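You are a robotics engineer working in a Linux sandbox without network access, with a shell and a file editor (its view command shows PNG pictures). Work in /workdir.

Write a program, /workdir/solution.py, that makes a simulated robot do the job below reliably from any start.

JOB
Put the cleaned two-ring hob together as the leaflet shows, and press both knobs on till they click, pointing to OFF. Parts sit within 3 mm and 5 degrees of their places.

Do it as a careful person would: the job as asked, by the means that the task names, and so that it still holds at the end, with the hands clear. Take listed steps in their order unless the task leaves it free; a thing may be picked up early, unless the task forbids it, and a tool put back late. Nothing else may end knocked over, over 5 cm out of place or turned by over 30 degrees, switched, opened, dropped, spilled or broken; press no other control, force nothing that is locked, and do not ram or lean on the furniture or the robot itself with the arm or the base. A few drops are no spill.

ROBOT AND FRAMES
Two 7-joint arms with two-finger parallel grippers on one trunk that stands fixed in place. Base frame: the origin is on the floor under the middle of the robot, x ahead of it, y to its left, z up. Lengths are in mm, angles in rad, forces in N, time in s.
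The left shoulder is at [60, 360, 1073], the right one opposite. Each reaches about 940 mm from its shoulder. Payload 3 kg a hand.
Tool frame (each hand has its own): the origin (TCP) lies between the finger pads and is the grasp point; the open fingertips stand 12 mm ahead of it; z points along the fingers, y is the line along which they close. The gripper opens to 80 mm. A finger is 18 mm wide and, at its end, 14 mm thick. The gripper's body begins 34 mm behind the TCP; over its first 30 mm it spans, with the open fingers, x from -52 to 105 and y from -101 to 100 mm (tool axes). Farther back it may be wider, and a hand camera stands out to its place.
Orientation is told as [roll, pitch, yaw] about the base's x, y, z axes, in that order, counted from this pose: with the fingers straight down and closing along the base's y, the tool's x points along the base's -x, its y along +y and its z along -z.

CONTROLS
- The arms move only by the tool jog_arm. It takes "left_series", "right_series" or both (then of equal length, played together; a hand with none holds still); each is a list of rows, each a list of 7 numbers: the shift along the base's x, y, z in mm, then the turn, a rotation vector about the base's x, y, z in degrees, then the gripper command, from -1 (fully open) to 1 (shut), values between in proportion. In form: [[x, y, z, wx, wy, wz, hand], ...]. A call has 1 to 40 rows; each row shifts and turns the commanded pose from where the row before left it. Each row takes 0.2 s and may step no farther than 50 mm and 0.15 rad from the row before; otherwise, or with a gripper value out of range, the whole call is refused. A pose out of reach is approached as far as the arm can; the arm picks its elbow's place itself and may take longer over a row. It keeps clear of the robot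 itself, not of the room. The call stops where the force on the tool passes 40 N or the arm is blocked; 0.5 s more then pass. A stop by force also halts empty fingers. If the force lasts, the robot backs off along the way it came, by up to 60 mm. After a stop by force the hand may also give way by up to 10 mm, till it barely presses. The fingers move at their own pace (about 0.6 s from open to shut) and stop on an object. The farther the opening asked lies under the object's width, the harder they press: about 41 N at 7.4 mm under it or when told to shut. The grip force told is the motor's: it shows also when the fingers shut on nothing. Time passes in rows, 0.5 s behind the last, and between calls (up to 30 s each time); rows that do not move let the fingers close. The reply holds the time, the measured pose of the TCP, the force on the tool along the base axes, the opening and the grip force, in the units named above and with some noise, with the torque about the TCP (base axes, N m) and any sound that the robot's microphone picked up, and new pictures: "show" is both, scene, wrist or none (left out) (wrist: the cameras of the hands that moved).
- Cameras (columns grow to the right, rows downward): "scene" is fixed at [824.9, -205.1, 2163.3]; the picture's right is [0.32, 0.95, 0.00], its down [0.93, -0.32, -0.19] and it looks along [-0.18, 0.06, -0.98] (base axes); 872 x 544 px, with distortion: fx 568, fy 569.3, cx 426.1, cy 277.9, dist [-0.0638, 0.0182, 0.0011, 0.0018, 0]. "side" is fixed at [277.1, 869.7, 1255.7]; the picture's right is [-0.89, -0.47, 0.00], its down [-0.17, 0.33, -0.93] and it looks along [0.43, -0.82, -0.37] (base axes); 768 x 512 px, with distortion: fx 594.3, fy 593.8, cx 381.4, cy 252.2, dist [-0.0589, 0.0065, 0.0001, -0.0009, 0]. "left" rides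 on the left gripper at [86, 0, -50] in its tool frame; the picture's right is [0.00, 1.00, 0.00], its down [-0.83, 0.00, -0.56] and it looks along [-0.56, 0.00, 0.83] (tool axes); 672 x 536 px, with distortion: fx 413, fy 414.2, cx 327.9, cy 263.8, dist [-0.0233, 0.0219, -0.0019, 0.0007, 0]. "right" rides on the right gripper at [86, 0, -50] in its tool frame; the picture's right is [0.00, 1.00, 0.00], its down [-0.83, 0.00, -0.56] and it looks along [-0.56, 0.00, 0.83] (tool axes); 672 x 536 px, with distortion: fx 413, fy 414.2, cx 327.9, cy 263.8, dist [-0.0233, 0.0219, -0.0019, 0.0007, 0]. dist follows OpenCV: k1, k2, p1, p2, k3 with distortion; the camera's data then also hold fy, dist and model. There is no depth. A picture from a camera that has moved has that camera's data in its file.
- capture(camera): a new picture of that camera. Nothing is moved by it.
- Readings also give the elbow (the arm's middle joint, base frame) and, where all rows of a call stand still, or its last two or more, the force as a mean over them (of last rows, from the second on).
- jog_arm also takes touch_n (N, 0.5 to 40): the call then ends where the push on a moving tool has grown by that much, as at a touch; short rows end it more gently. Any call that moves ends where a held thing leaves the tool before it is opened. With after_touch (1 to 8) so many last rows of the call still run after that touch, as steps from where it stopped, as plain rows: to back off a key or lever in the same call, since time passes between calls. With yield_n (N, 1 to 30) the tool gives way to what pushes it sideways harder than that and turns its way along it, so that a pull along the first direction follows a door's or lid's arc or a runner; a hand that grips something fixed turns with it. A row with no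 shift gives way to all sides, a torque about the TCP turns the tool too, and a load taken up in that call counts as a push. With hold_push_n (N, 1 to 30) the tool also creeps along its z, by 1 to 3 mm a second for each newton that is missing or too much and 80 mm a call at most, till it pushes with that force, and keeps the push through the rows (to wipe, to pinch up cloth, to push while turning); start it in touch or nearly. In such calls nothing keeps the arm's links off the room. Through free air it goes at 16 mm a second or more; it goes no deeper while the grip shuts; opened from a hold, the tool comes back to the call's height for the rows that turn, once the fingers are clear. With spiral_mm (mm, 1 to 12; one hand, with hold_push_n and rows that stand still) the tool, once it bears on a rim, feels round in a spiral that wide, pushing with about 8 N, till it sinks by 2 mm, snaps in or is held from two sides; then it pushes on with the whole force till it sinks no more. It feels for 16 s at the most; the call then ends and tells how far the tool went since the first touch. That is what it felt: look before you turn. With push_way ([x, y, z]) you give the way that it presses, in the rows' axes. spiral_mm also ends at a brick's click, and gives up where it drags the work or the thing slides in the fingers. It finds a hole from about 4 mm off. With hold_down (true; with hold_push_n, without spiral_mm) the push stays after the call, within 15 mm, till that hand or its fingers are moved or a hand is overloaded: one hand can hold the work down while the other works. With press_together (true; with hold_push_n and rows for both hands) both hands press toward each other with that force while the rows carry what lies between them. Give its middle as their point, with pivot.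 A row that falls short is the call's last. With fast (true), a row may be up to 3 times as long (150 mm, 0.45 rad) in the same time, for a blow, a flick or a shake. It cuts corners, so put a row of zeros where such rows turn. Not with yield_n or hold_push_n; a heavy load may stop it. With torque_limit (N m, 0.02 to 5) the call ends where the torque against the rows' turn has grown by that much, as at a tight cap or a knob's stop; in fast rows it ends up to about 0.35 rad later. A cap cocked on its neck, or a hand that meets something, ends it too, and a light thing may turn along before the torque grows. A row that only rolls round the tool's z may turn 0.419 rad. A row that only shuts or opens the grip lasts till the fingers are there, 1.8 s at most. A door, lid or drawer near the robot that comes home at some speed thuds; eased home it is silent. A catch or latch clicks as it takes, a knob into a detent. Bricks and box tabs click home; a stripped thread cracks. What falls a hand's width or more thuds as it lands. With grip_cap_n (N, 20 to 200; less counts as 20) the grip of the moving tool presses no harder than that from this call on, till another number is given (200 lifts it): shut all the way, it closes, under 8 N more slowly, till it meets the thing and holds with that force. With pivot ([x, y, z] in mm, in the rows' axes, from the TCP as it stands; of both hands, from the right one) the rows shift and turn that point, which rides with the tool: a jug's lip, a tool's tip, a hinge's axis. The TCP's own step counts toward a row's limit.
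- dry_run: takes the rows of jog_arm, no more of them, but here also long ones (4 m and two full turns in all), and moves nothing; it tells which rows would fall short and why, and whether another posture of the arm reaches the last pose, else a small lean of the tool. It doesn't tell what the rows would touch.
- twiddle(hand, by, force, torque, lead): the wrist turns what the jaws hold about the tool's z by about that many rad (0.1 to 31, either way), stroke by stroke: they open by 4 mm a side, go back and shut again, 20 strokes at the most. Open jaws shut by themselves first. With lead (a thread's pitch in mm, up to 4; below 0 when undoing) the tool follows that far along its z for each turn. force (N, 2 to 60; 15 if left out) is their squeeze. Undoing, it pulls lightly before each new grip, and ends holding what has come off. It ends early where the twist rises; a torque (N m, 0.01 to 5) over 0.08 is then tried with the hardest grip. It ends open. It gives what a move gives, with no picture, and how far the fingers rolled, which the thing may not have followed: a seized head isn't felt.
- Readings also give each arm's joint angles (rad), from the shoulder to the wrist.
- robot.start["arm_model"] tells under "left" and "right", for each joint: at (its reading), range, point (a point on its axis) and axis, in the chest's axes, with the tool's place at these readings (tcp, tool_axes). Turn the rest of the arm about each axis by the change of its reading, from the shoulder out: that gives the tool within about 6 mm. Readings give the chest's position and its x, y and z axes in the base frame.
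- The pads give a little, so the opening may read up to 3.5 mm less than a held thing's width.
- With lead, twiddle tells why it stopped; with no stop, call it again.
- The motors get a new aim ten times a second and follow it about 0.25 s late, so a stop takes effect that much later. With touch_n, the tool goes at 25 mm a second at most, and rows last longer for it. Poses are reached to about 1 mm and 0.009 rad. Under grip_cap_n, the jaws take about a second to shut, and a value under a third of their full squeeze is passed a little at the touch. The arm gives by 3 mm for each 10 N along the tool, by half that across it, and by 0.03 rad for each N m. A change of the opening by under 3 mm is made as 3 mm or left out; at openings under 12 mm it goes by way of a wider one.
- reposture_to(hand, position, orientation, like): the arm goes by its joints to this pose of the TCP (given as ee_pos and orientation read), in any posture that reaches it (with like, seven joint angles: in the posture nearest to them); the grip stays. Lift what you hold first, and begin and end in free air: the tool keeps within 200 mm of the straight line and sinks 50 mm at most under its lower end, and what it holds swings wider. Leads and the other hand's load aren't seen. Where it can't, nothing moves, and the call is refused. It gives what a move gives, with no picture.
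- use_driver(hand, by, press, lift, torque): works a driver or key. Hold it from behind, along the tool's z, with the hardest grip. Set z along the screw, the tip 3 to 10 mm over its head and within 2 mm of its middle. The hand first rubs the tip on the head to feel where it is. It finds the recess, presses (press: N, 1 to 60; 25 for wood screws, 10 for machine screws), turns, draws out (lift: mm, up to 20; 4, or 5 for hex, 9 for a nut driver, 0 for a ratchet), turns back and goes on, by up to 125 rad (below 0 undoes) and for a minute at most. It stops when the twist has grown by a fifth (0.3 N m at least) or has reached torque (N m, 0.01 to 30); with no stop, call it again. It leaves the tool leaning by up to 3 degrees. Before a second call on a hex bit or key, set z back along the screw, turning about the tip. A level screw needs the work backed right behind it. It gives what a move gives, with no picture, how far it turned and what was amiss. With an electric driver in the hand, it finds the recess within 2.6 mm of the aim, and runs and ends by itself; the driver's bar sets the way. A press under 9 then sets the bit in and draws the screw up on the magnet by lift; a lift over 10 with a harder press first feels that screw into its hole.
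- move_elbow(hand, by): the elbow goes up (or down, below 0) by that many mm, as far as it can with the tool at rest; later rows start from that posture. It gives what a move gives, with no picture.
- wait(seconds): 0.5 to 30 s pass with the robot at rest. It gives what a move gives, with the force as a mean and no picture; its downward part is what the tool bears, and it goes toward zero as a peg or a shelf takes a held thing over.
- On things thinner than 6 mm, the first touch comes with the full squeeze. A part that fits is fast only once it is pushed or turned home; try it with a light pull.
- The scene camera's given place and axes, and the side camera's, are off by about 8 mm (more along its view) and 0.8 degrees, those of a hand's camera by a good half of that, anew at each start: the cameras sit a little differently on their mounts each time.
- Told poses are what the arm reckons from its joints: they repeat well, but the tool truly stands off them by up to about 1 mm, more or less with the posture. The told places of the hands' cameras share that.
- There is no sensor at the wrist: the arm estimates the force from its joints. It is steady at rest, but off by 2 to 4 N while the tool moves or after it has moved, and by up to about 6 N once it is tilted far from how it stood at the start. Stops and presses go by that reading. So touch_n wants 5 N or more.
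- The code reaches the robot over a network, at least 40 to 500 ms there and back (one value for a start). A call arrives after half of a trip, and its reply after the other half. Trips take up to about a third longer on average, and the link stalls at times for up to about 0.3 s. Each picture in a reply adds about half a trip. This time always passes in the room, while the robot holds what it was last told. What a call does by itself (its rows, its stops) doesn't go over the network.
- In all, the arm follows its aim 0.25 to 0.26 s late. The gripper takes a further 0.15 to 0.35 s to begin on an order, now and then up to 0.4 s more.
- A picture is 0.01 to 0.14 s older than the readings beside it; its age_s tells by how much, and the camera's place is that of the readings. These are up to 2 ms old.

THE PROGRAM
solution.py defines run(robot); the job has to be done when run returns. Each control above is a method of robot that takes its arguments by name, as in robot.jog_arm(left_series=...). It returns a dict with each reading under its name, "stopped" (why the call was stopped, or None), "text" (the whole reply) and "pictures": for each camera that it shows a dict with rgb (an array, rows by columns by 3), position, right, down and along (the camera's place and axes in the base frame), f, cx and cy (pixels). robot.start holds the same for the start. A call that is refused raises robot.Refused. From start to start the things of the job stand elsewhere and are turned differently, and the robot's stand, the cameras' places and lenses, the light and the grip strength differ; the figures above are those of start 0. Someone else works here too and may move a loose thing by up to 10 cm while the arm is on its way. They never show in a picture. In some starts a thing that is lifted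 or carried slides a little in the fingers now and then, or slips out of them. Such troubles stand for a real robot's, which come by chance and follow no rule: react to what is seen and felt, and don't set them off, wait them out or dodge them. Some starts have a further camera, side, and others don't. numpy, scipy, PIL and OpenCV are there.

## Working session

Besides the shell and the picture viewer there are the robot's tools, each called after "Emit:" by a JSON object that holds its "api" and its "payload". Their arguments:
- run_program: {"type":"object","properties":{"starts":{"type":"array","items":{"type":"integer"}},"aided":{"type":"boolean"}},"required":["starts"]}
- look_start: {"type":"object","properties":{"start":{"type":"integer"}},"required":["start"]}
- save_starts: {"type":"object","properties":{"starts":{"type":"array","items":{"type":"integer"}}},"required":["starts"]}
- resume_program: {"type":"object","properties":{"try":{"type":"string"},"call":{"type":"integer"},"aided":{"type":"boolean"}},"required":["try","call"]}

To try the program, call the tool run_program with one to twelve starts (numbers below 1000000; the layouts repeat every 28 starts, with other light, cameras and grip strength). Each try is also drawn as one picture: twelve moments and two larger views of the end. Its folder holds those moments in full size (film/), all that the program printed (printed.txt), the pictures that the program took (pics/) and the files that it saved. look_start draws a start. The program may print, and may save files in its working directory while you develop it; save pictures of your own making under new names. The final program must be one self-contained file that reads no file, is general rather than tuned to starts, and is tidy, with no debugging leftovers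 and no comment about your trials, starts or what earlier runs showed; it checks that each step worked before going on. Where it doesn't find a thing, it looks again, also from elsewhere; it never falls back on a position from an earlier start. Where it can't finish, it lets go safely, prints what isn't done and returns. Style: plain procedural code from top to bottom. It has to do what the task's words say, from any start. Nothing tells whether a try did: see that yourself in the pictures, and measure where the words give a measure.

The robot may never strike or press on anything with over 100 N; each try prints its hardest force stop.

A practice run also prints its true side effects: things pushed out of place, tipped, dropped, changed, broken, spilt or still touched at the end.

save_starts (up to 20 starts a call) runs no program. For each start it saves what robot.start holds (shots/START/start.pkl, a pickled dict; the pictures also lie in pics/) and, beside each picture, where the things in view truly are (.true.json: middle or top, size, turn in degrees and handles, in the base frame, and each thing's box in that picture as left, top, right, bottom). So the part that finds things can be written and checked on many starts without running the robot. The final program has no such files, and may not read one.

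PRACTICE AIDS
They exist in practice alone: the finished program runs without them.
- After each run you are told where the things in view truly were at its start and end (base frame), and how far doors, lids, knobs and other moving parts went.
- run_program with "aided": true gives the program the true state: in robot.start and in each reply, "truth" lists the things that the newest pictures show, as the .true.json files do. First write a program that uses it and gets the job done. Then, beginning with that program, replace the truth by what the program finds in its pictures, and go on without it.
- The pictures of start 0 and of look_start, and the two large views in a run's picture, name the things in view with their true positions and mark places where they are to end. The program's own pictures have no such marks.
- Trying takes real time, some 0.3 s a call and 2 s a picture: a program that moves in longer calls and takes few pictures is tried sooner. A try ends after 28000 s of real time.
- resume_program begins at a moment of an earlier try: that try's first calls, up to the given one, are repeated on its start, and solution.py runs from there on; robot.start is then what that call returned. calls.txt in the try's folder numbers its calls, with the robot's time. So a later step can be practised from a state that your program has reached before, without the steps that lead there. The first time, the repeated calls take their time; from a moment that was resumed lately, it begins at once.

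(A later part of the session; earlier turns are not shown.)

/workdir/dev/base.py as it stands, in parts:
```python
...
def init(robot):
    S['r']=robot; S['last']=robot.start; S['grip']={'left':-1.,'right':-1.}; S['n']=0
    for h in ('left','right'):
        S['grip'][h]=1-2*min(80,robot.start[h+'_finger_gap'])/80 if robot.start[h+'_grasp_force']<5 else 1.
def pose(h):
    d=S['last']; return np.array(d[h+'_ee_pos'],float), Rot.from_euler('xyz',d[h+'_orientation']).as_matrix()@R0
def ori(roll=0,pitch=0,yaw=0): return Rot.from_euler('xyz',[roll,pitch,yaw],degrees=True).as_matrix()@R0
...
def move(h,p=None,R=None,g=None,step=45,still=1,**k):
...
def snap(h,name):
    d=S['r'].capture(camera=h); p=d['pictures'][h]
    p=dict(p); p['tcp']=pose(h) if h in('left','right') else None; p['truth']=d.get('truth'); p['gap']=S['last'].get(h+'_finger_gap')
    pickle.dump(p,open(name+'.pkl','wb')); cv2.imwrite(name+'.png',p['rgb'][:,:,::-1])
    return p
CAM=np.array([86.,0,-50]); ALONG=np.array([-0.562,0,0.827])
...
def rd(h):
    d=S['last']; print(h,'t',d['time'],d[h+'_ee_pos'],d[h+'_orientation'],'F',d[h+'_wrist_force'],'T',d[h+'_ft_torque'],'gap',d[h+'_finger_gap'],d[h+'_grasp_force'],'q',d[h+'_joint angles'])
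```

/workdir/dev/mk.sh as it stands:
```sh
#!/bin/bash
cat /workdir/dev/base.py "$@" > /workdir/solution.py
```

View /tmp/a.png

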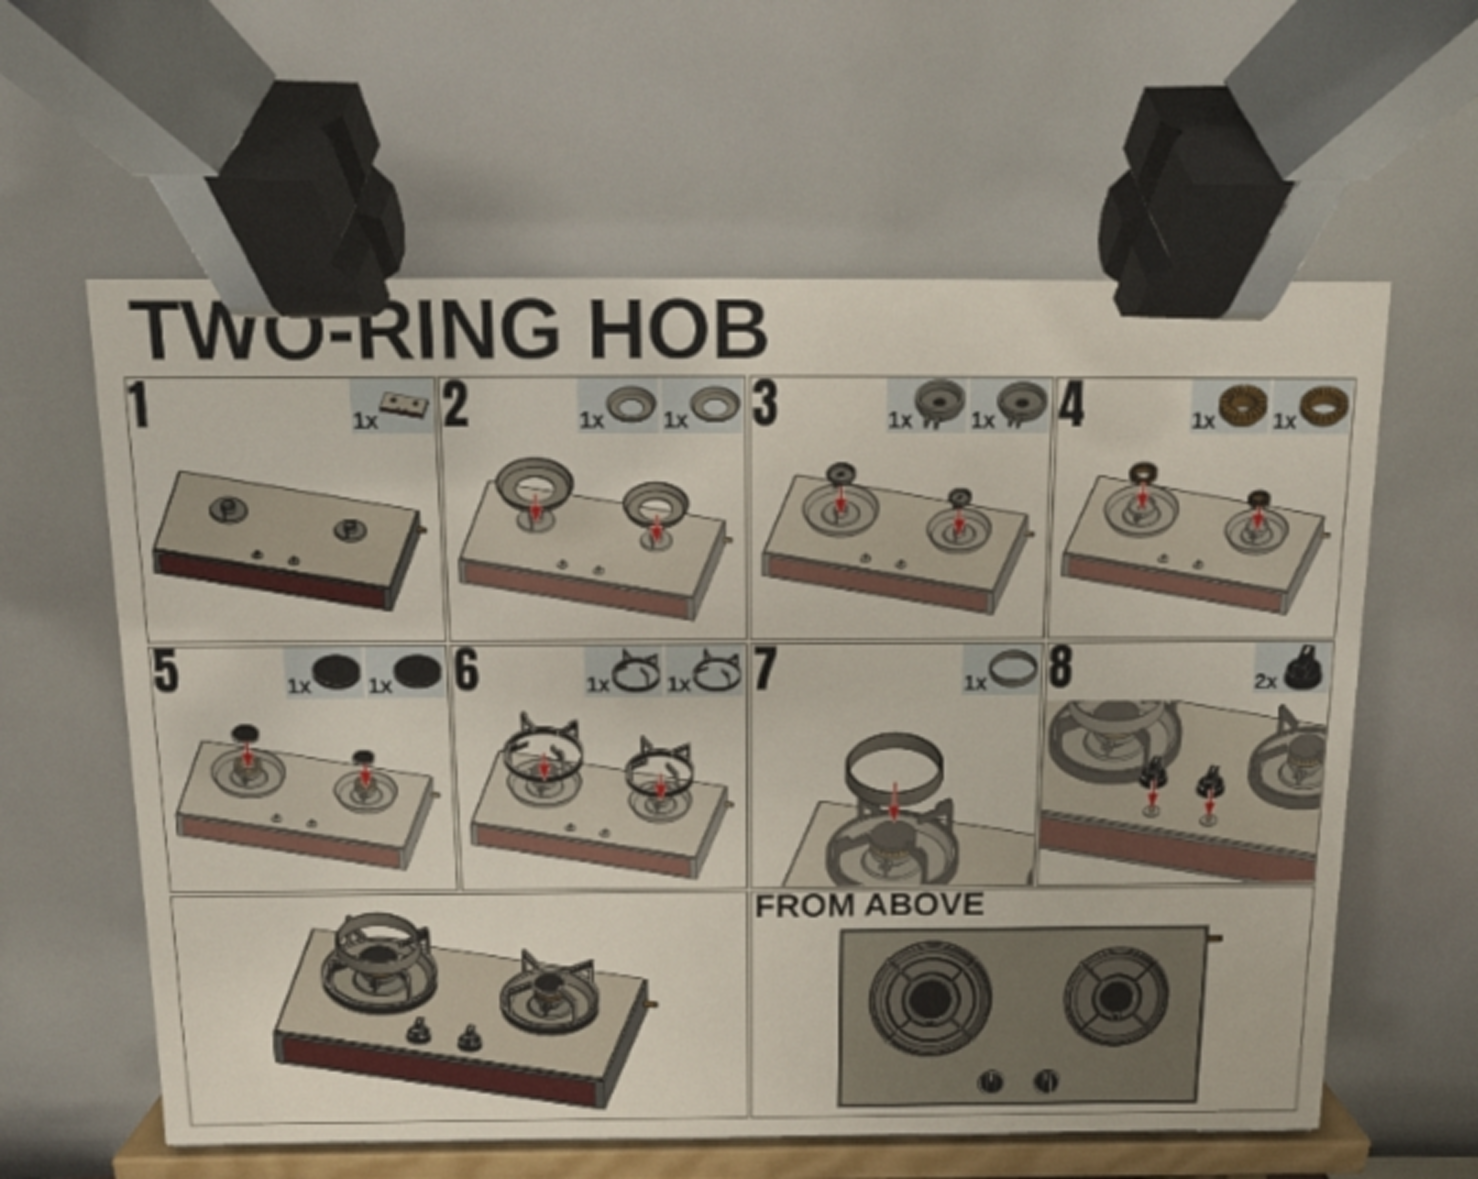

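```bash
cd /workdir; python3 - <<'E'
import cv2,numpy as np
d='/workdir/runs/003_start0/'
def L(n): return cv2.resize(cv2.imread(d+n+'.png')[::-1,::-1][130:],None,fx=1.5,fy=1.5,interpolation=cv2.INTER_CUBIC)
cv2.imwrite('/tmp/a.png',np.vstack([np.hstack([L('leaf_20'),L('leaf_22')]),np.hstack([L('leaf_10'),L('leaf_12')]),np.hstack([L('leaf_00'),L('leaf_02')])]))
E
```

```text
(no output)
```

View /tmp/a.png

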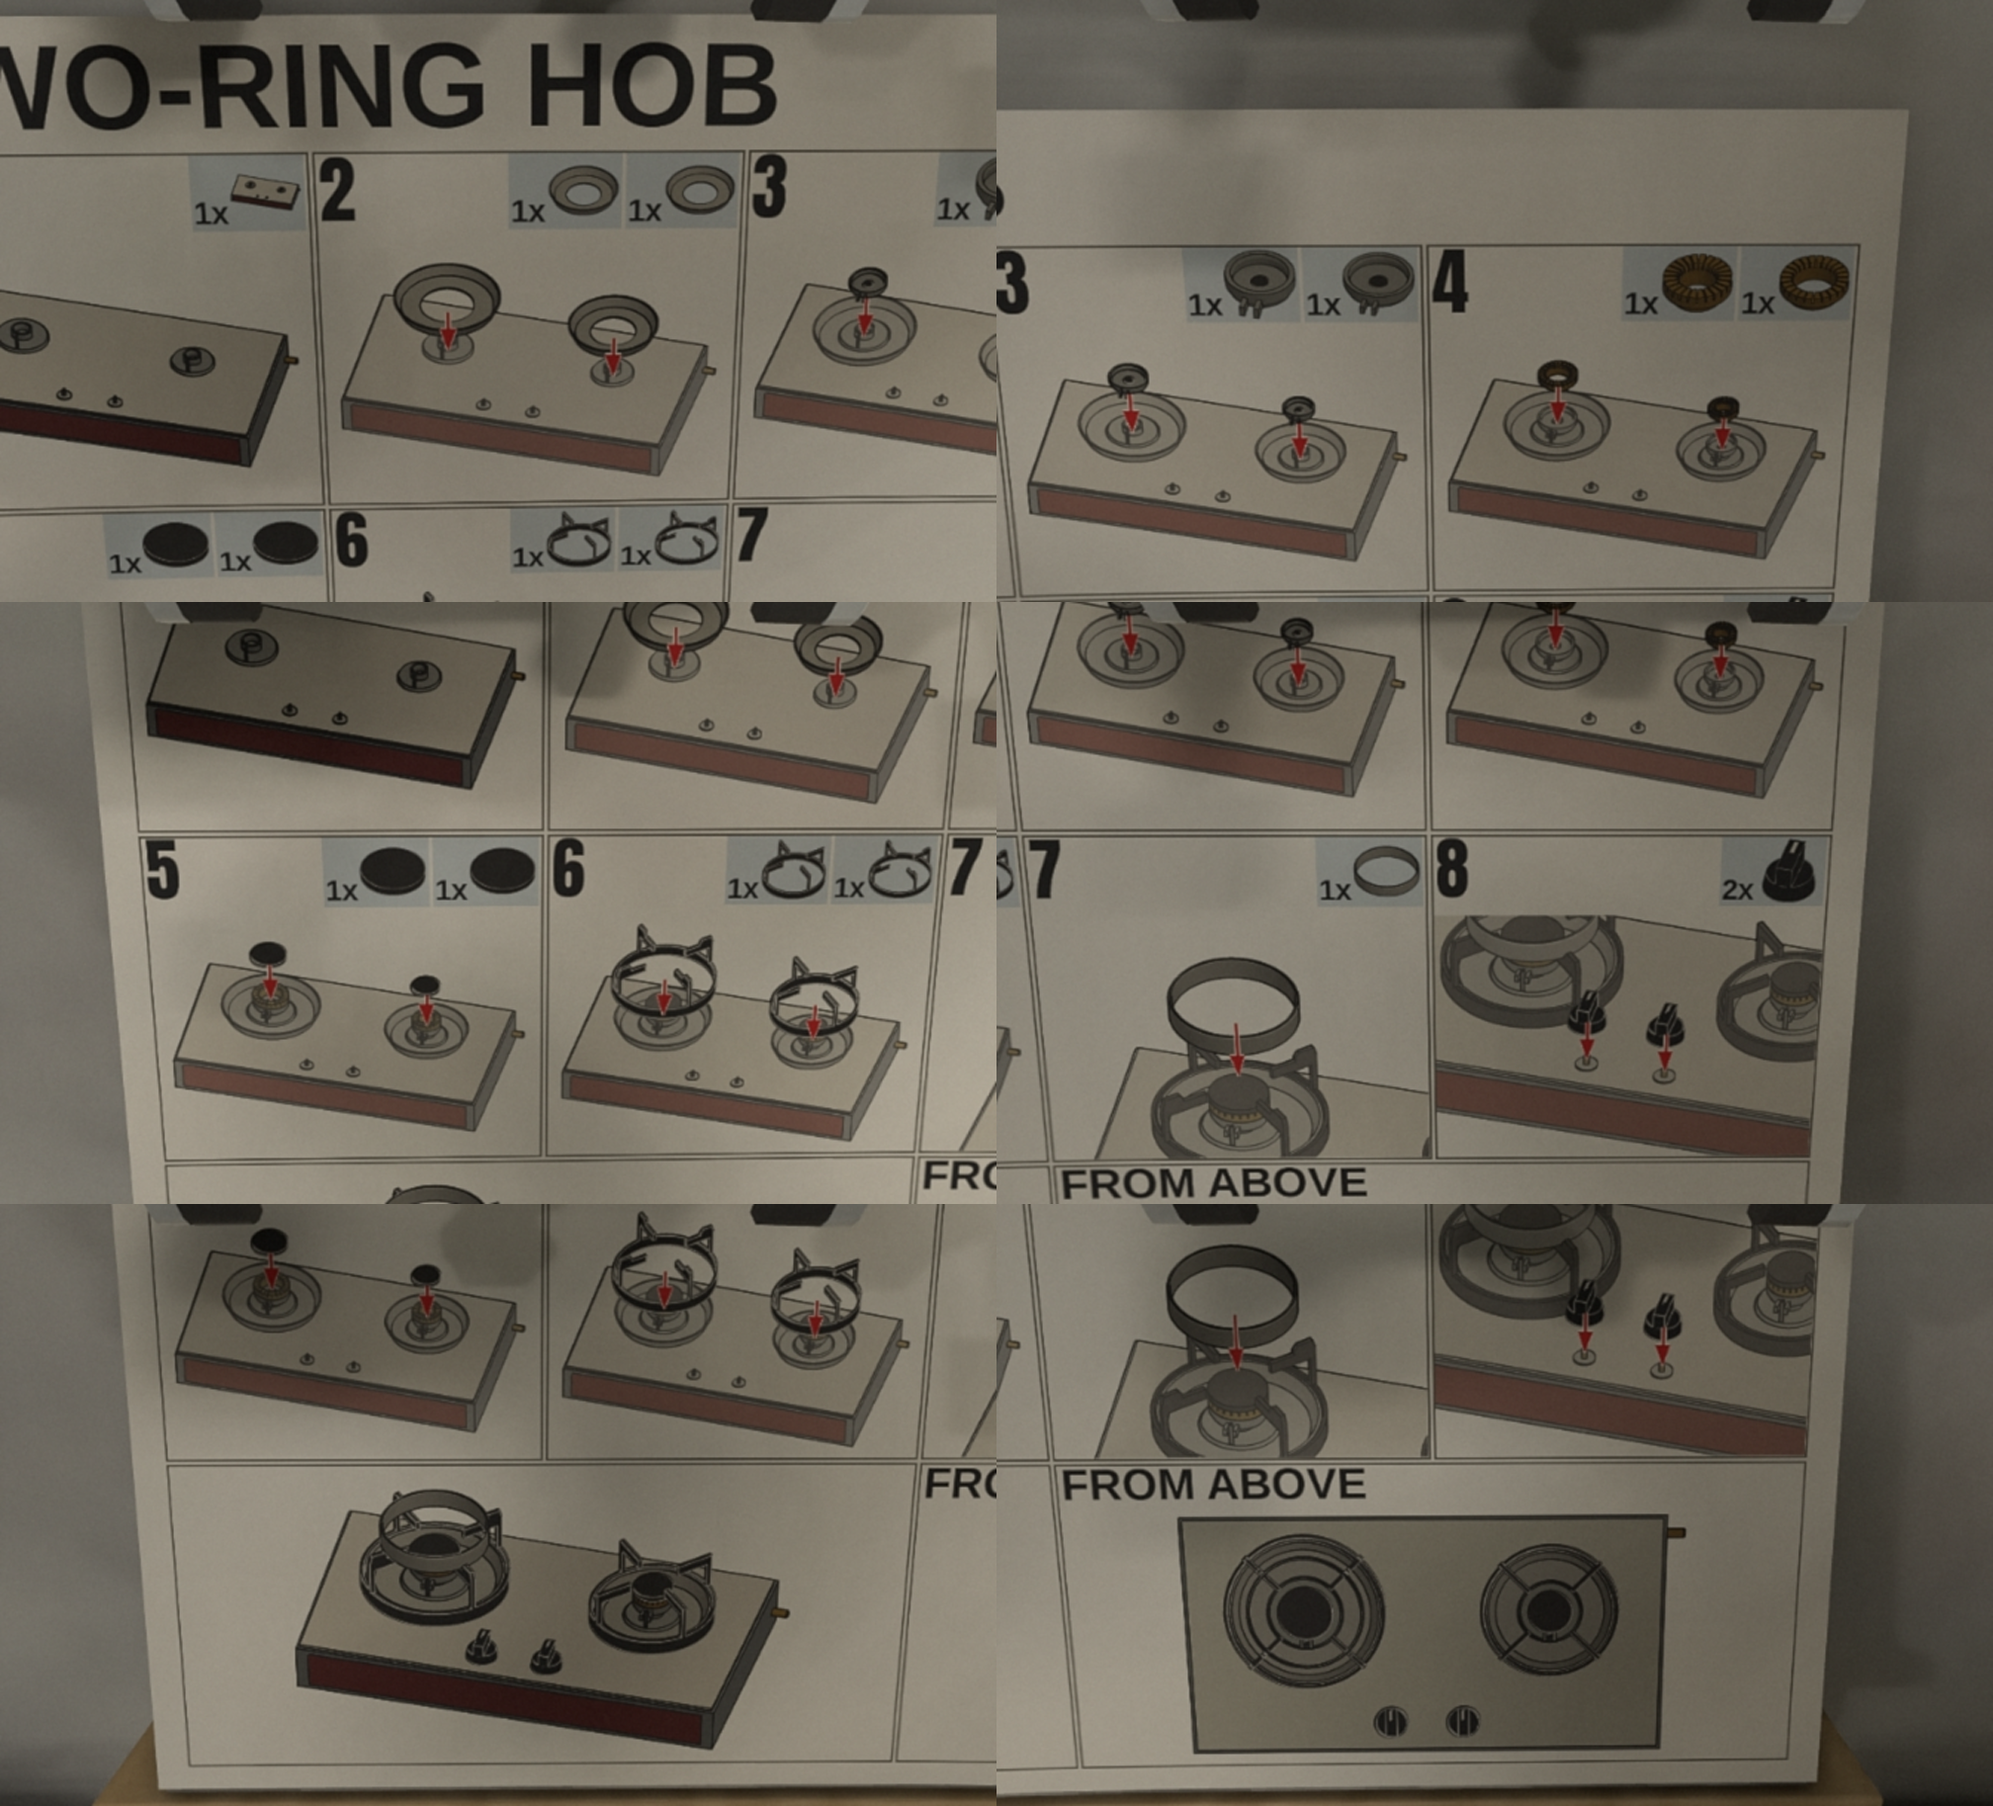

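```bash
cd /workdir; cat > dev/e2.py <<'E'
def run(robot):
    init(robot)
    T=robot.start['truth']
    print(type(T), T if not isinstance(T,list) else len(T))
    move('left',[480,380,1200])
    def views(h,name,c,vs):
        for i,(dist,pitch,yaw) in enumerate(vs):
            R=ori(0,pitch,yaw)
            cam=np.array(c,float)-R@ALONG*dist
            p=cam-R@CAM
            p0,_=pose(h)
            zz=max(p[2],p0[2],985 if np.linalg.norm(p[:2]-p0[:2])>60 else 0)
            move(h,[p0[0],p0[1],zz],still=0); move(h,[p[0],p[1],zz],R,still=0); move(h,p,R); print(name,i,np.round(p),end=' '); rd(h)
            snap(h,f'v_{name}_{i}')
    h='right'
    views(h,'spindles',[603,-140,905],[(130,0,0),(150,34,0),(150,-30,0)])
    views(h,'sbase',[730,-275,905],[(150,0,0),(150,20,0),(150,-25,0),(150,0,60)])
    views(h,'lbase',[730,-5,905],[(150,0,0),(150,20,0),(150,-25,0)])
    views(h,'ssup',[644,-500,850],[(230,0,0),(230,34,0),(230,-25,0)])
    views(h,'span',[831,-505,830],[(220,0,0),(220,-15,-60)])
    views(h,'lhead',[573,-645,836],[(130,0,0),(140,34,0),(150,-30,0),(150,-30,-60)])
    views(h,'scap',[692,-675,836],[(130,0,0),(170,-35,0)])
    views(h,'knob',[594,-792,836],[(130,0,0),(140,34,0),(160,-35,0),(160,-35,-60)])
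    views(h,'sring',[684,-842,836],[(130,0,0),(160,-35,0)])
    views(h,'wok',[877,-696,836],[(200,0,0),(220,-30,-20)])
    move(h,[500,-450,1100],ori())
    h='left'
    views(h,'lsup',[644,258,860],[(240,0,0),(240,34,0),(240,-25,0),(240,-30,45)])
    views(h,'lpan',[841,253,830],[(240,0,0),(240,-15,60)])
    views(h,'shead',[602,453,836],[(130,0,0),(140,34,0),(150,-30,0),(150,-30,60)])
    views(h,'lring',[689,411,836],[(130,0,0),(140,34,0),(160,-30,0)])
    views(h,'lcap',[784,406,836],[(130,0,0),(170,-25,0)])
    views(h,'lknob',[868,391,836],[(130,0,0)])
E
dev/mk.sh dev/e2.py
```

```text
(no output)
```

Emit:
{"api": "run_program", "payload": {"starts": [0], "aided": true}}

```text
start 0: the program ran to its end; ended at 234 s after 182 calls; force stops 0; side effects: none; picture: runs/004_start0/film.png
truly, at the start (base frame, mm): large drip pan middle [841.0, 253.0, 832.0], turned -93.0 degrees; large burner head middle [573.0, -645.0, 836.0], turned -103.0 degrees; large flame ring middle [689.0, 411.0, 832.0], turned -93.0 degrees; large burner cap middle [784.0, 406.0, 830.0], turned -93.0 degrees; large pan support middle [644.0, 258.0, 861.0], turned -93.0 degrees; small drip pan middle [831.0, -505.0, 832.0], turned -90.0 degrees; small burner head middle [602.0, 453.0, 836.0], turned 177.0 degrees; small flame ring middle [684.0, -842.0, 829.0], turned -112.0 degrees; small burner cap middle [692.0, -675.0, 830.0], turned 140.0 degrees; small pan support middle [644.0, -500.0, 856.0], turned -90.0 degrees; wok ring middle [877.0, -696.0, 835.0], turned 154.0 degrees; two-ring hob knob middle [868.0, 391.0, 837.0], turned -38.0 degrees; two-ring hob knob middle [594.0, -792.0, 834.0], turned 91.0 degrees; two-ring hob middle [701.0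, -140.0, 875.0], turned -90.0 degrees; drying mat middle [743.0, 323.0, 821.0], turned -93.0 degrees; leaflet middle [898.0, -130.0, 1090.0], turned -90.0 degrees
truly, at the end (base frame, mm): large drip pan middle [841.0, 253.0, 832.0], turned -93.0 degrees; large burner head middle [573.0, -645.0, 836.0], turned -103.0 degrees; large flame ring middle [719.0, 362.0, 832.0], turned -89.0 degrees; large burner cap middle [784.0, 406.0, 830.0], turned -93.0 degrees; large pan support middle [644.0, 258.0, 861.0], turned -93.0 degrees; small drip pan middle [831.0, -505.0, 832.0], turned -90.0 degrees; small burner head middle [602.0, 453.0, 836.0], turned 177.0 degrees; small flame ring middle [684.0, -842.0, 829.0], turned -112.0 degrees; small burner cap middle [692.0, -675.0, 830.0], turned 140.0 degrees; small pan support middle [644.0, -500.0, 856.0], turned -90.0 degrees; wok ring middle [877.0, -696.0, 835.0], turned 154.0 degrees; two-ring hob knob middle [868.0, 391.0, 837.0], turned -38.0 degrees; two-ring hob knob middle [594.0, -792.0, 834.0], turned 91.0 degrees; drying mat middle [743.0, 323.0, 821.0], turned -93.0 degrees; drying mat middle [750.0, -585.0, 821.0], turned -90.0 degrees; two-ring hob middle [701.0, -140.0, 875.0], turned -90.0 degrees
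truly, parts that move: top left dish cupboard drawer slides from 0 (shut) to 308 (open) mm: 0 at the start, 0 to 0 on the way, 0 at the end; top right dish cupboard drawer slides from 0 (shut) to 308 (open) mm: 0 at the start, 0 to 0 on the way, 0 at the end
2.669, -0.342, 0.195, 0.511]
lsup 3 [562. 176. 964.] left t 170.8 [562.0, 175.0, 964.3] [-0.002, -0.524, 0.78] F [1.7, -2.0, -0.8] T [0.22, 0.14, 0.23] gap 80.0 0.1 q [-0.035, 0.079, 0.485, 2.328, -0.84, 0.738, 1.861]
lpan 0 [792. 253. 978.] left t 175.5 [791.5, 252.4, 977.7] [0.005, -0.002, 0.001] F [0.6, -0.2, 0.0] T [0.08, 0.15, 0.16] gap 80.0 0.0 q [-0.188, 0.757, 0.492, 1.272, -0.363, 1.196, 0.323]
lpan 1 [798. 179. 961.] left t 180.5 [798.9, 178.5, 961.2] [-0.002, -0.262, 1.049] F [-1.0, 0.0, -1.1] T [-0.05, -0.03, 0.08] gap 80.0 0.0 q [0.133, 0.775, 0.241, 1.237, -0.469, 1.129, 1.552]
shead 0 [615. 453. 894.] left t 185.8 [615.0, 452.7, 893.5] [0.0, 0.0, 0.0] F [-0.1, -0.5, -1.1] T [-0.01, -0.05, 0.13] gap 80.0 0.1 q [-0.572, 0.326, 0.408, 2.171, -0.202, 0.681, -0.026]
shead 1 [645. 453. 886.] left t 190.3 [644.5, 453.5, 886.7] [0.004, 0.595, 0.002] F [-0.9, 0.7, -0.6] T [-0.06, 0.02, 0.04] gap 80.0 0.0 q [-0.38, 0.749, 0.328, 1.447, -0.26, 1.587, 0.012]
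shead 2 [566. 453. 901.] left t 196.1 [566.5, 454.0, 900.9] [-0.005, -0.522, 0.002] F [0.6, -0.4, 0.2] T [0.08, 0.22, 0.13] gap 80.0 0.0 q [-0.637, 0.206, 0.628, 2.473, 1.335, -0.093, -1.41]
shead 3 [584. 422. 901.] left t 201.7 [584.9, 421.7, 900.5] [0.003, -0.522, 1.04] F [2.1, -1.2, -2.7] T [0.17, 0.09, 0.08] gap 80.0 0.0 q [1.391, 0.895, -1.292, 2.407, 0.935, 0.424, 0.483]
lring 0 [702. 411. 894.] left t 207.6 [702.4, 411.0, 892.8] [0.005, 0.0, 0.003] F [-0.5, 0.0, -0.7] T [-0.04, 0.06, 0.29] gap 80.0 0.1 q [0.728, 0.763, -0.93, 1.801, 0.733, 0.965, -0.513]
lring 1 [732. 411. 886.] left t 212.2 [732.0, 412.3, 885.9] [-0.008, 0.6, -0.002] F [0.1, 0.1, -1.0] T [-0.09, 0.16, 0.07] gap 80.0 0.1 q [0.099, 1.342, -0.696, 0.431, 0.578, 2.056, -0.192]
lring 2 [644. 411. 905.] left t 218.4 [644.7, 411.5, 905.0] [0.002, -0.518, 0.002] F [-0.8, -1.2, -0.2] T [0.17, -0.09, 0.2] gap 80.0 0.0 q [0.604, 0.37, -0.567, 2.264, 1.297, 0.14, -1.138]
lcap 0 [797. 406. 894.] left t 223.2 [797.5, 407.2, 893.5] [-0.002, -0.003, -0.002] F [-1.3, -0.3, -0.4] T [-0.07, -0.08, 0.02] gap 80.0 0.0 q [0.443, 0.951, -0.747, 1.318, 0.663, 1.122, -0.377]
lcap 1 [737. 406. 914.] left t 227.9 [737.5, 405.7, 914.3] [-0.004, -0.438, 0.005] F [-0.3, 0.0, -1.2] T [-0.04, 0.03, 0.18] gap 80.0 0.1 q [0.621, 0.597, -0.689, 1.958, 0.955, 0.396, -0.73]
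lknob 0 [881. 391. 894.] left t 233.1 [868.4, 393.2, 955.5] [0.0, -0.037, -0.002] F [0.2, -0.2, -0.3] T [-0.1, 0.13, 0.07] gap 80.0 0.2 q [0.113, 1.264, -0.656, 0.426, 0.627, 1.497, -0.143]
```

```bash
cd /workdir; cut -c1-250 runs/004_start0/printed.txt | awk '{print}' | sed 's/F \[.*gap 80.0//' | head -40; cat > dev/mv.py <<'E'
import sys, cv2, numpy as np
# montage of crops: out cols scale x0 y0 x1 y1 gamma files
out=sys.argv[1]; cols=int(sys.argv[2]); sc=float(sys.argv[3]); x0,y0,x1,y1=map(int,sys.argv[4:8]); g=float(sys.argv[8]); fs=sys.argv[9:]
ims=[]
for f in fs:
    im=cv2.imread(f)
    if im is None: continue
    im=im[y0:y1,x0:x1]; im=(255*(im/255.)**g).astype(np.uint8)
    im=cv2.resize(im,None,fx=sc,fy=sc,interpolation=cv2.INTER_AREA if sc<1 else cv2.INTER_CUBIC)
    cv2.putText(im,f.split('/')[-1][:-4],(3,12),0,0.45,(0,255,255),1)
    ims.append(im)
h=max(i.shape[0] for i in ims); w=max(i.shape[1] for i in ims)
rows=(len(ims)+cols-1)//cols
M=np.zeros((rows*h,cols*w,3),np.uint8)
for k,i in enumerate(ims):
    M[k//cols*h:k//cols*h+i.shape[0],k%cols*w:k%cols*w+i.shape[1]]=i
cv2.imwrite(out,M)
E
cd runs/004_start0; python3 ../../dev/mv.py /tmp/a.png 3 1.4 130 110 530 400 0.8 v_spindles_*.png v_sbase_[012].png v_lbase_*.png
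```

```text
<class 'list'> 16
spindles 0 [ 616. -140.  963.] right t 7.0 [615.0, -139.9, 963.4] [0.004, -0.005, 0.0]  0.1 q [0.182, 0.269, 0.204, 2.014, -0.07, 0.859, 0.424]
spindles 1 [ 646. -140.  965.] right t 11.3 [645.5, -140.5, 963.9] [0.002, 0.595, -0.002]  0.1 q [0.157, 0.749, 0.211, 1.22, 0.056, 1.745, 0.353]
spindles 2 [ 567. -140.  970.] right t 16.2 [567.2, -140.0, 969.1] [0.0, -0.518, 0.0]  0.0 q [0.236, 0.051, 0.126, 2.435, -0.836, 0.244, 1.136]
sbase 0 [ 732. -275.  979.] right t 20.6 [732.6, -275.3, 979.4] [0.0, -0.004, 0.0]  0.1 q [0.03, 0.48, 0.112, 1.641, -0.061, 1.021, 0.161]
sbase 1 [ 757. -275.  974.] right t 24.7 [757.1, -274.8, 974.3] [-0.005, 0.356, 0.0]  0.0 q [0.056, 0.904, 0.108, 0.895, -0.042, 1.7, 0.14]
sbase 2 [ 700. -275.  973.] right t 29.3 [699.9, -274.8, 972.5] [-0.001, -0.438, 0.0]  0.1 q [0.086, 0.267, 0.04, 2.147, -0.216, 0.3, 0.314]
sbase 3 [ 731. -274.  979.] right t 34.4 [731.2, -273.8, 978.2] [0.002, 0.009, 1.042]  0.1 q [-0.103, 0.496, 0.276, 1.635, -0.157, 1.038, -0.82]
lbase 0 [732.  -5. 979.] right t 39.5 [732.4, -5.7, 979.8] [0.002, -0.005, -0.002]  0.0 q [0.387, 0.789, 0.157, 1.131, -0.12, 1.223, 0.539]
lbase 1 [757.  -5. 974.] right t 43.4 [741.5, -5.9, 979.3] [0.002, 0.152, 0.005]  0.0 q [0.414, 1.138, 0.164, 0.485, -0.077, 1.658, 0.485]
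lbase 2 [700.  -5. 973.] right t 48.0 [700.0, -4.5, 972.5] [0.0, -0.435, 0.003]  0.0 q [0.478, 0.508, 0.054, 1.731, -0.45, 0.565, 0.859]
ssup 0 [ 601. -500.  990.] right t 55.3 [600.2, -500.5, 990.3] [0.002, 0.004, 0.002]  0.1 q [-0.164, 0.126, -0.093, 2.129, 0.017, 0.892, -0.269]
ssup 1 [ 687. -500.  990.] right t 59.8 [686.3, -499.4, 990.6] [-0.002, 0.592, -0.002]  0.1 q [-0.133, 0.833, -0.087, 0.99, -0.056, 1.902, -0.211]
ssup 2 [ 546. -500.  959.] right t 64.7 [545.4, -500.3, 959.3] [0.002, -0.433, -0.003]  0.0 q [-0.094, -0.051, -0.143, 2.604, 0.508, 0.19, -0.716]
span 0 [ 793. -505.  962.] right t 69.3 [793.9, -504.7, 961.4] [0.0, -0.003, 0.0]  0.1 q [-0.127, 0.749, -0.099, 1.244, 0.075, 1.15, -0.23]
span 1 [ 796. -444.  948.] right t 74.5 [796.0, -443.4, 947.2] [0.0, -0.265, -1.041]  0.1 q [0.208, 0.675, -0.358, 1.504, 0.002, 0.845, 0.981]
lhead 0 [ 586. -645.  894.] right t 79.9 [586.0, -646.4, 893.2] [0.002, 0.002, 0.0]  0.0 q [-0.269, 0.398, -0.236, 2.032, 0.136, 0.73, -0.59]
lhead 1 [ 616. -645.  886.] right t 84.3 [616.1, -645.5, 886.8] [0.0, 0.597, -0.004]  0.1 q [-0.208, 0.822, -0.274, 1.316, -0.049, 1.569, -0.436]
lhead 2 [ 537. -645.  901.] right t 90.0 [538.2, -644.4, 900.3] [0.004, -0.518, 0.002]  0.1 q [-0.349, 0.23, -0.134, 2.346, 1.225, 0.279, -1.625]
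lhead 3 [ 555. -614.  901.] right t 94.9 [555.2, -614.6, 900.3] [-0.002, -0.524, -1.049]  0.1 q [0.785, 0.616, -1.07, 2.389, 0.908, 0.145, 0.063]
scap 0 [ 705. -675.  894.] right t 100.8 [705.3, -674.9, 894.2] [0.0, -0.002, -0.002]  0.0 q [0.098, 0.88, -0.749, 1.445, 0.642, 1.068, -0.78]
scap 1 [ 632. -675.  905.] right t 105.8 [631.9, -675.1, 904.0] [-0.007, -0.613, 0.0]  0.0 q [0.038, 0.497, -0.553, 2.03, 1.45, 0.466, -1.669]
knob 0 [ 607. -792.  894.] right t 110.7 [607.6, -792.8, 893.5] [0.002, -0.003, -0.002]  0.1 q [-0.059, 0.834, -0.78, 1.555, 0.658, 1.03, -1.025]
knob 1 [ 637. -792.  886.] right t 115.0 [631.5, -790.7, 893.0] [-0.002, 0.511, 0.002]  0.1 q [-0.374, 1.335, -0.745, 0.464, 0.396, 1.852, -0.716]
knob 2 [ 544. -792.  901.] right t 120.9 [544.3, -791.5, 901.3] [-0.004, -0.611, 0.005]  0.1 q [-0.176, 0.517, -0.63, 2.012, 1.398, 0.667, -1.831]
knob 3 [ 569. -748.  901.] right t 126.0 [568.7, -747.9, 900.8] [0.002, -0.614, -1.05]  0.0 q [0.344, 0.721, -0.869, 2.108, 1.18, 0.113, -0.358]
sring 0 [ 697. -842.  894.] right t 132.0 [696.8, -843.6, 892.0] [0.002, -0.001, 0.002]  0.2 q [-0.489, 1.152, -0.38, 0.745, 0.363, 1.29, -0.757]
sring 1 [ 634. -842.  901.] right t 139.4 [633.2, -843.6, 901.3] [0.003, -0.613, -0.005]  0.2 q [-0.913, 0.679, 0.223, 1.681, 0.702, 0.429, -1.356]
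wok 0 [ 851. -696.  951.] right t 144.3 [797.8, -730.8, 984.2] [0.0, -0.147, 0.002]  0.0 q [-0.468, 1.18, -0.052, 0.447, 0.12, 1.386, -0.501]
wok 1 [ 784. -662.  931.] right t 149.0 [784.2, -661.4, 931.3] [-0.002, -0.517, -0.347]  0.0 q [-0.351, 0.693, -0.045, 1.611, 0.134, 0.323, -0.147]
lsup 0 [ 595.  258. 1008.] left t 156.7 [595.0, 257.7, 1007.8] [-0.003, -0.002, -0.005]  0.1 q [0.15, 0.061, 0.038, 2.166, 0.0, 0.913, 0.183]
lsup 1 [ 687.  258. 1010.] left t 161.2 [686.9, 258.0, 1011.0] [0.007, 0.599, -0.002]  0.1 q [0.115, 0.805, 0.033, 0.981, 0.056, 1.95, 0.148]
lsup 2 [537. 258. 974.] left t 166.2 [537.5, 258.1, 973.9] [0.005, -0.434, 0.0]  0.0 q [0.045, -0.138, 0.138, 2.669, -0.342, 0.195, 0.511]
lsup 3 [562. 176. 964.] left t 170.8 [562.0, 175.0, 964.3] [-0.002, -0.524, 0.78]  0.1 q [-0.035, 0.079, 0.485, 2.328, -0.84, 0.738, 1.861]
lpan 0 [792. 253. 978.] left t 175.5 [791.5, 252.4, 977.7] [0.005, -0.002, 0.001]  0.0 q [-0.188, 0.757, 0.492, 1.272, -0.363, 1.196, 0.323]
lpan 1 [798. 179. 961.] left t 180.5 [798.9, 178.5, 961.2] [-0.002, -0.262, 1.049]  0.0 q [0.133, 0.775, 0.241, 1.237, -0.469, 1.129, 1.552]
shead 0 [615. 453. 894.] left t 185.8 [615.0, 452.7, 893.5] [0.0, 0.0, 0.0]  0.1 q [-0.572, 0.326, 0.408, 2.171, -0.202, 0.681, -0.026]
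shead 1 [645. 453. 886.] left t 190.3 [644.5, 453.5, 886.7] [0.004, 0.595, 0.002]  0.0 q [-0.38, 0.749, 0.328, 1.447, -0.26, 1.587, 0.012]
shead 2 [566. 453. 901.] left t 196.1 [566.5, 454.0, 900.9] [-0.005, -0.522, 0.002]  0.0 q [-0.637, 0.206, 0.628, 2.473, 1.335, -0.093, -1.41]
shead 3 [584. 422. 901.] left t 201.7 [584.9, 421.7, 900.5] [0.003, -0.522, 1.04]  0.0 q [1.391, 0.895, -1.292, 2.407, 0.935, 0.424, 0.483]
```

View /tmp/a.png

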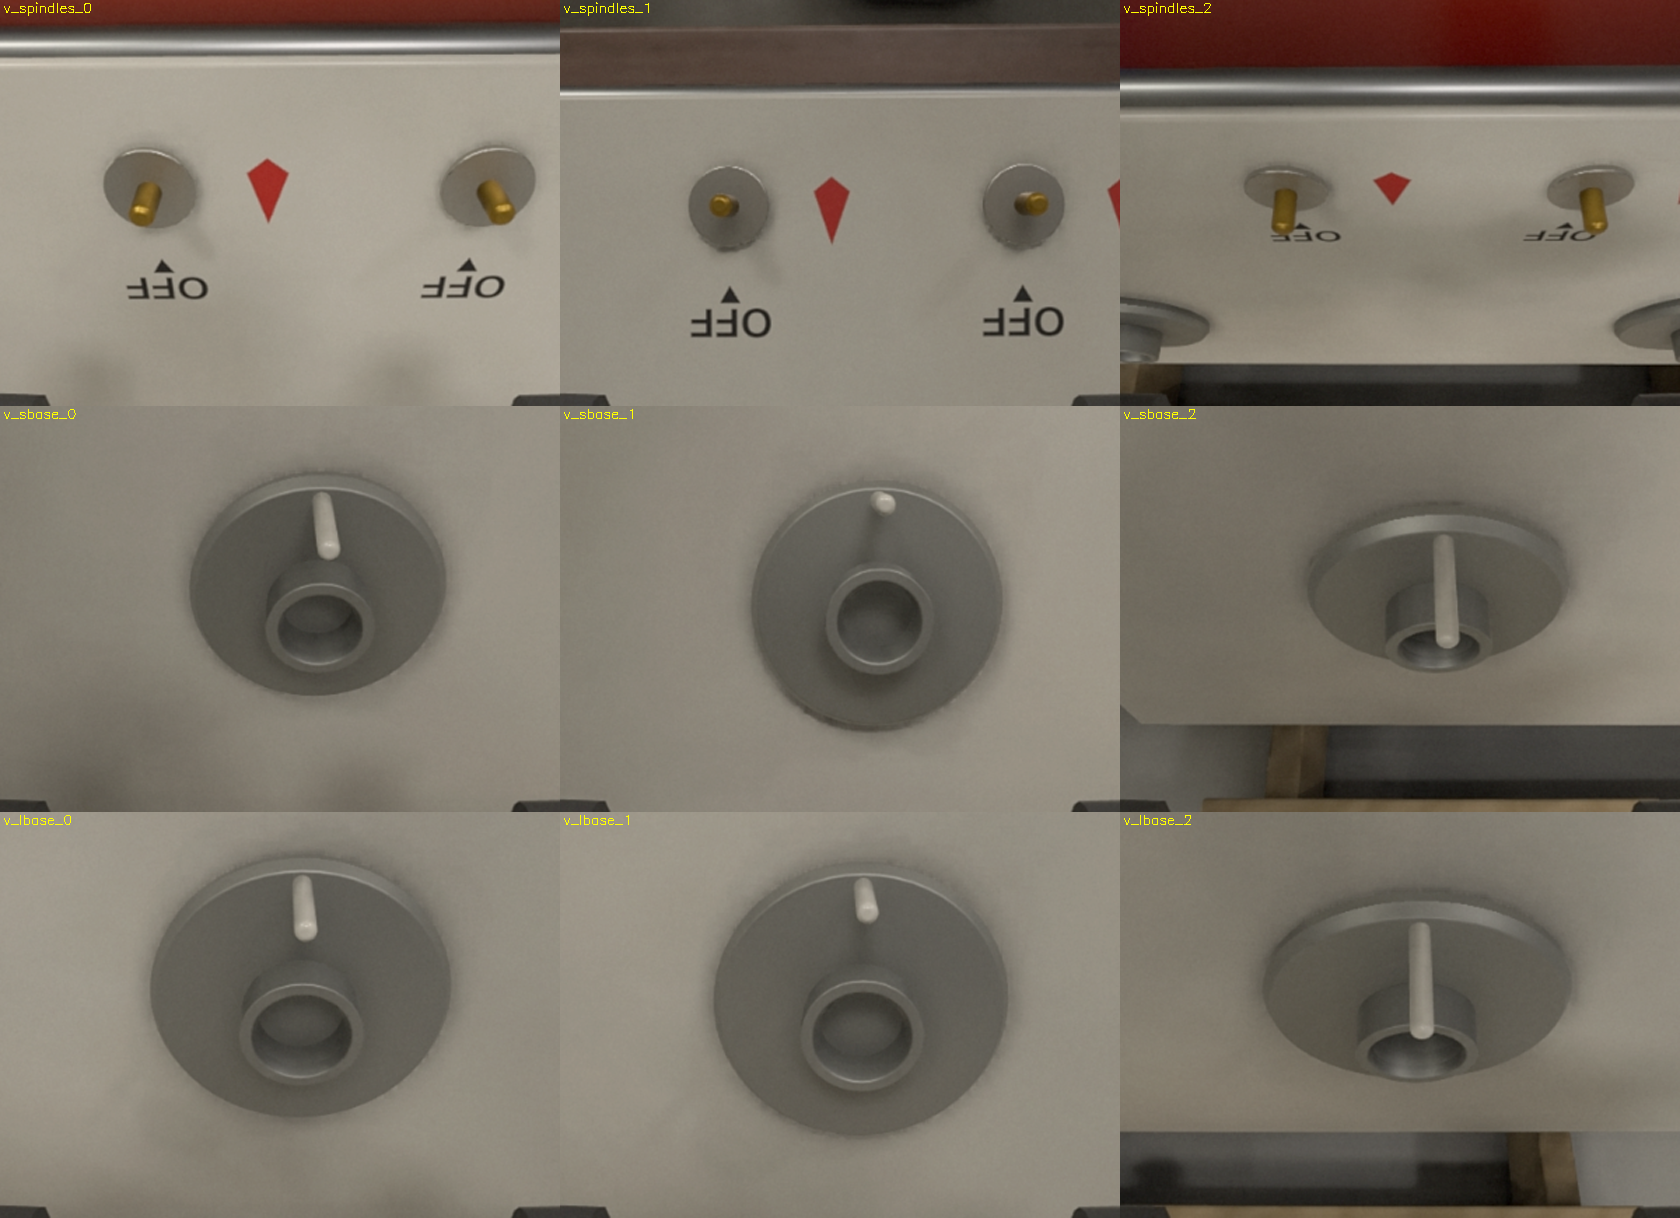

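```bash
cd /workdir/runs/004_start0; python3 ../../dev/mv.py /tmp/a.png 4 1.4 170 110 490 400 0.7 v_lhead_*.png v_shead_*.png v_knob_*.png v_sring_*.png v_scap_*.png; python3 ../../dev/mv.py /tmp/b.png 3 0.9 0 0 672 480 0.7 v_lsup_*.png v_ssup_[02].png v_lpan*png v_span_1.png v_wok_1.png v_lring_[02].png
```

```text
(no output)
```

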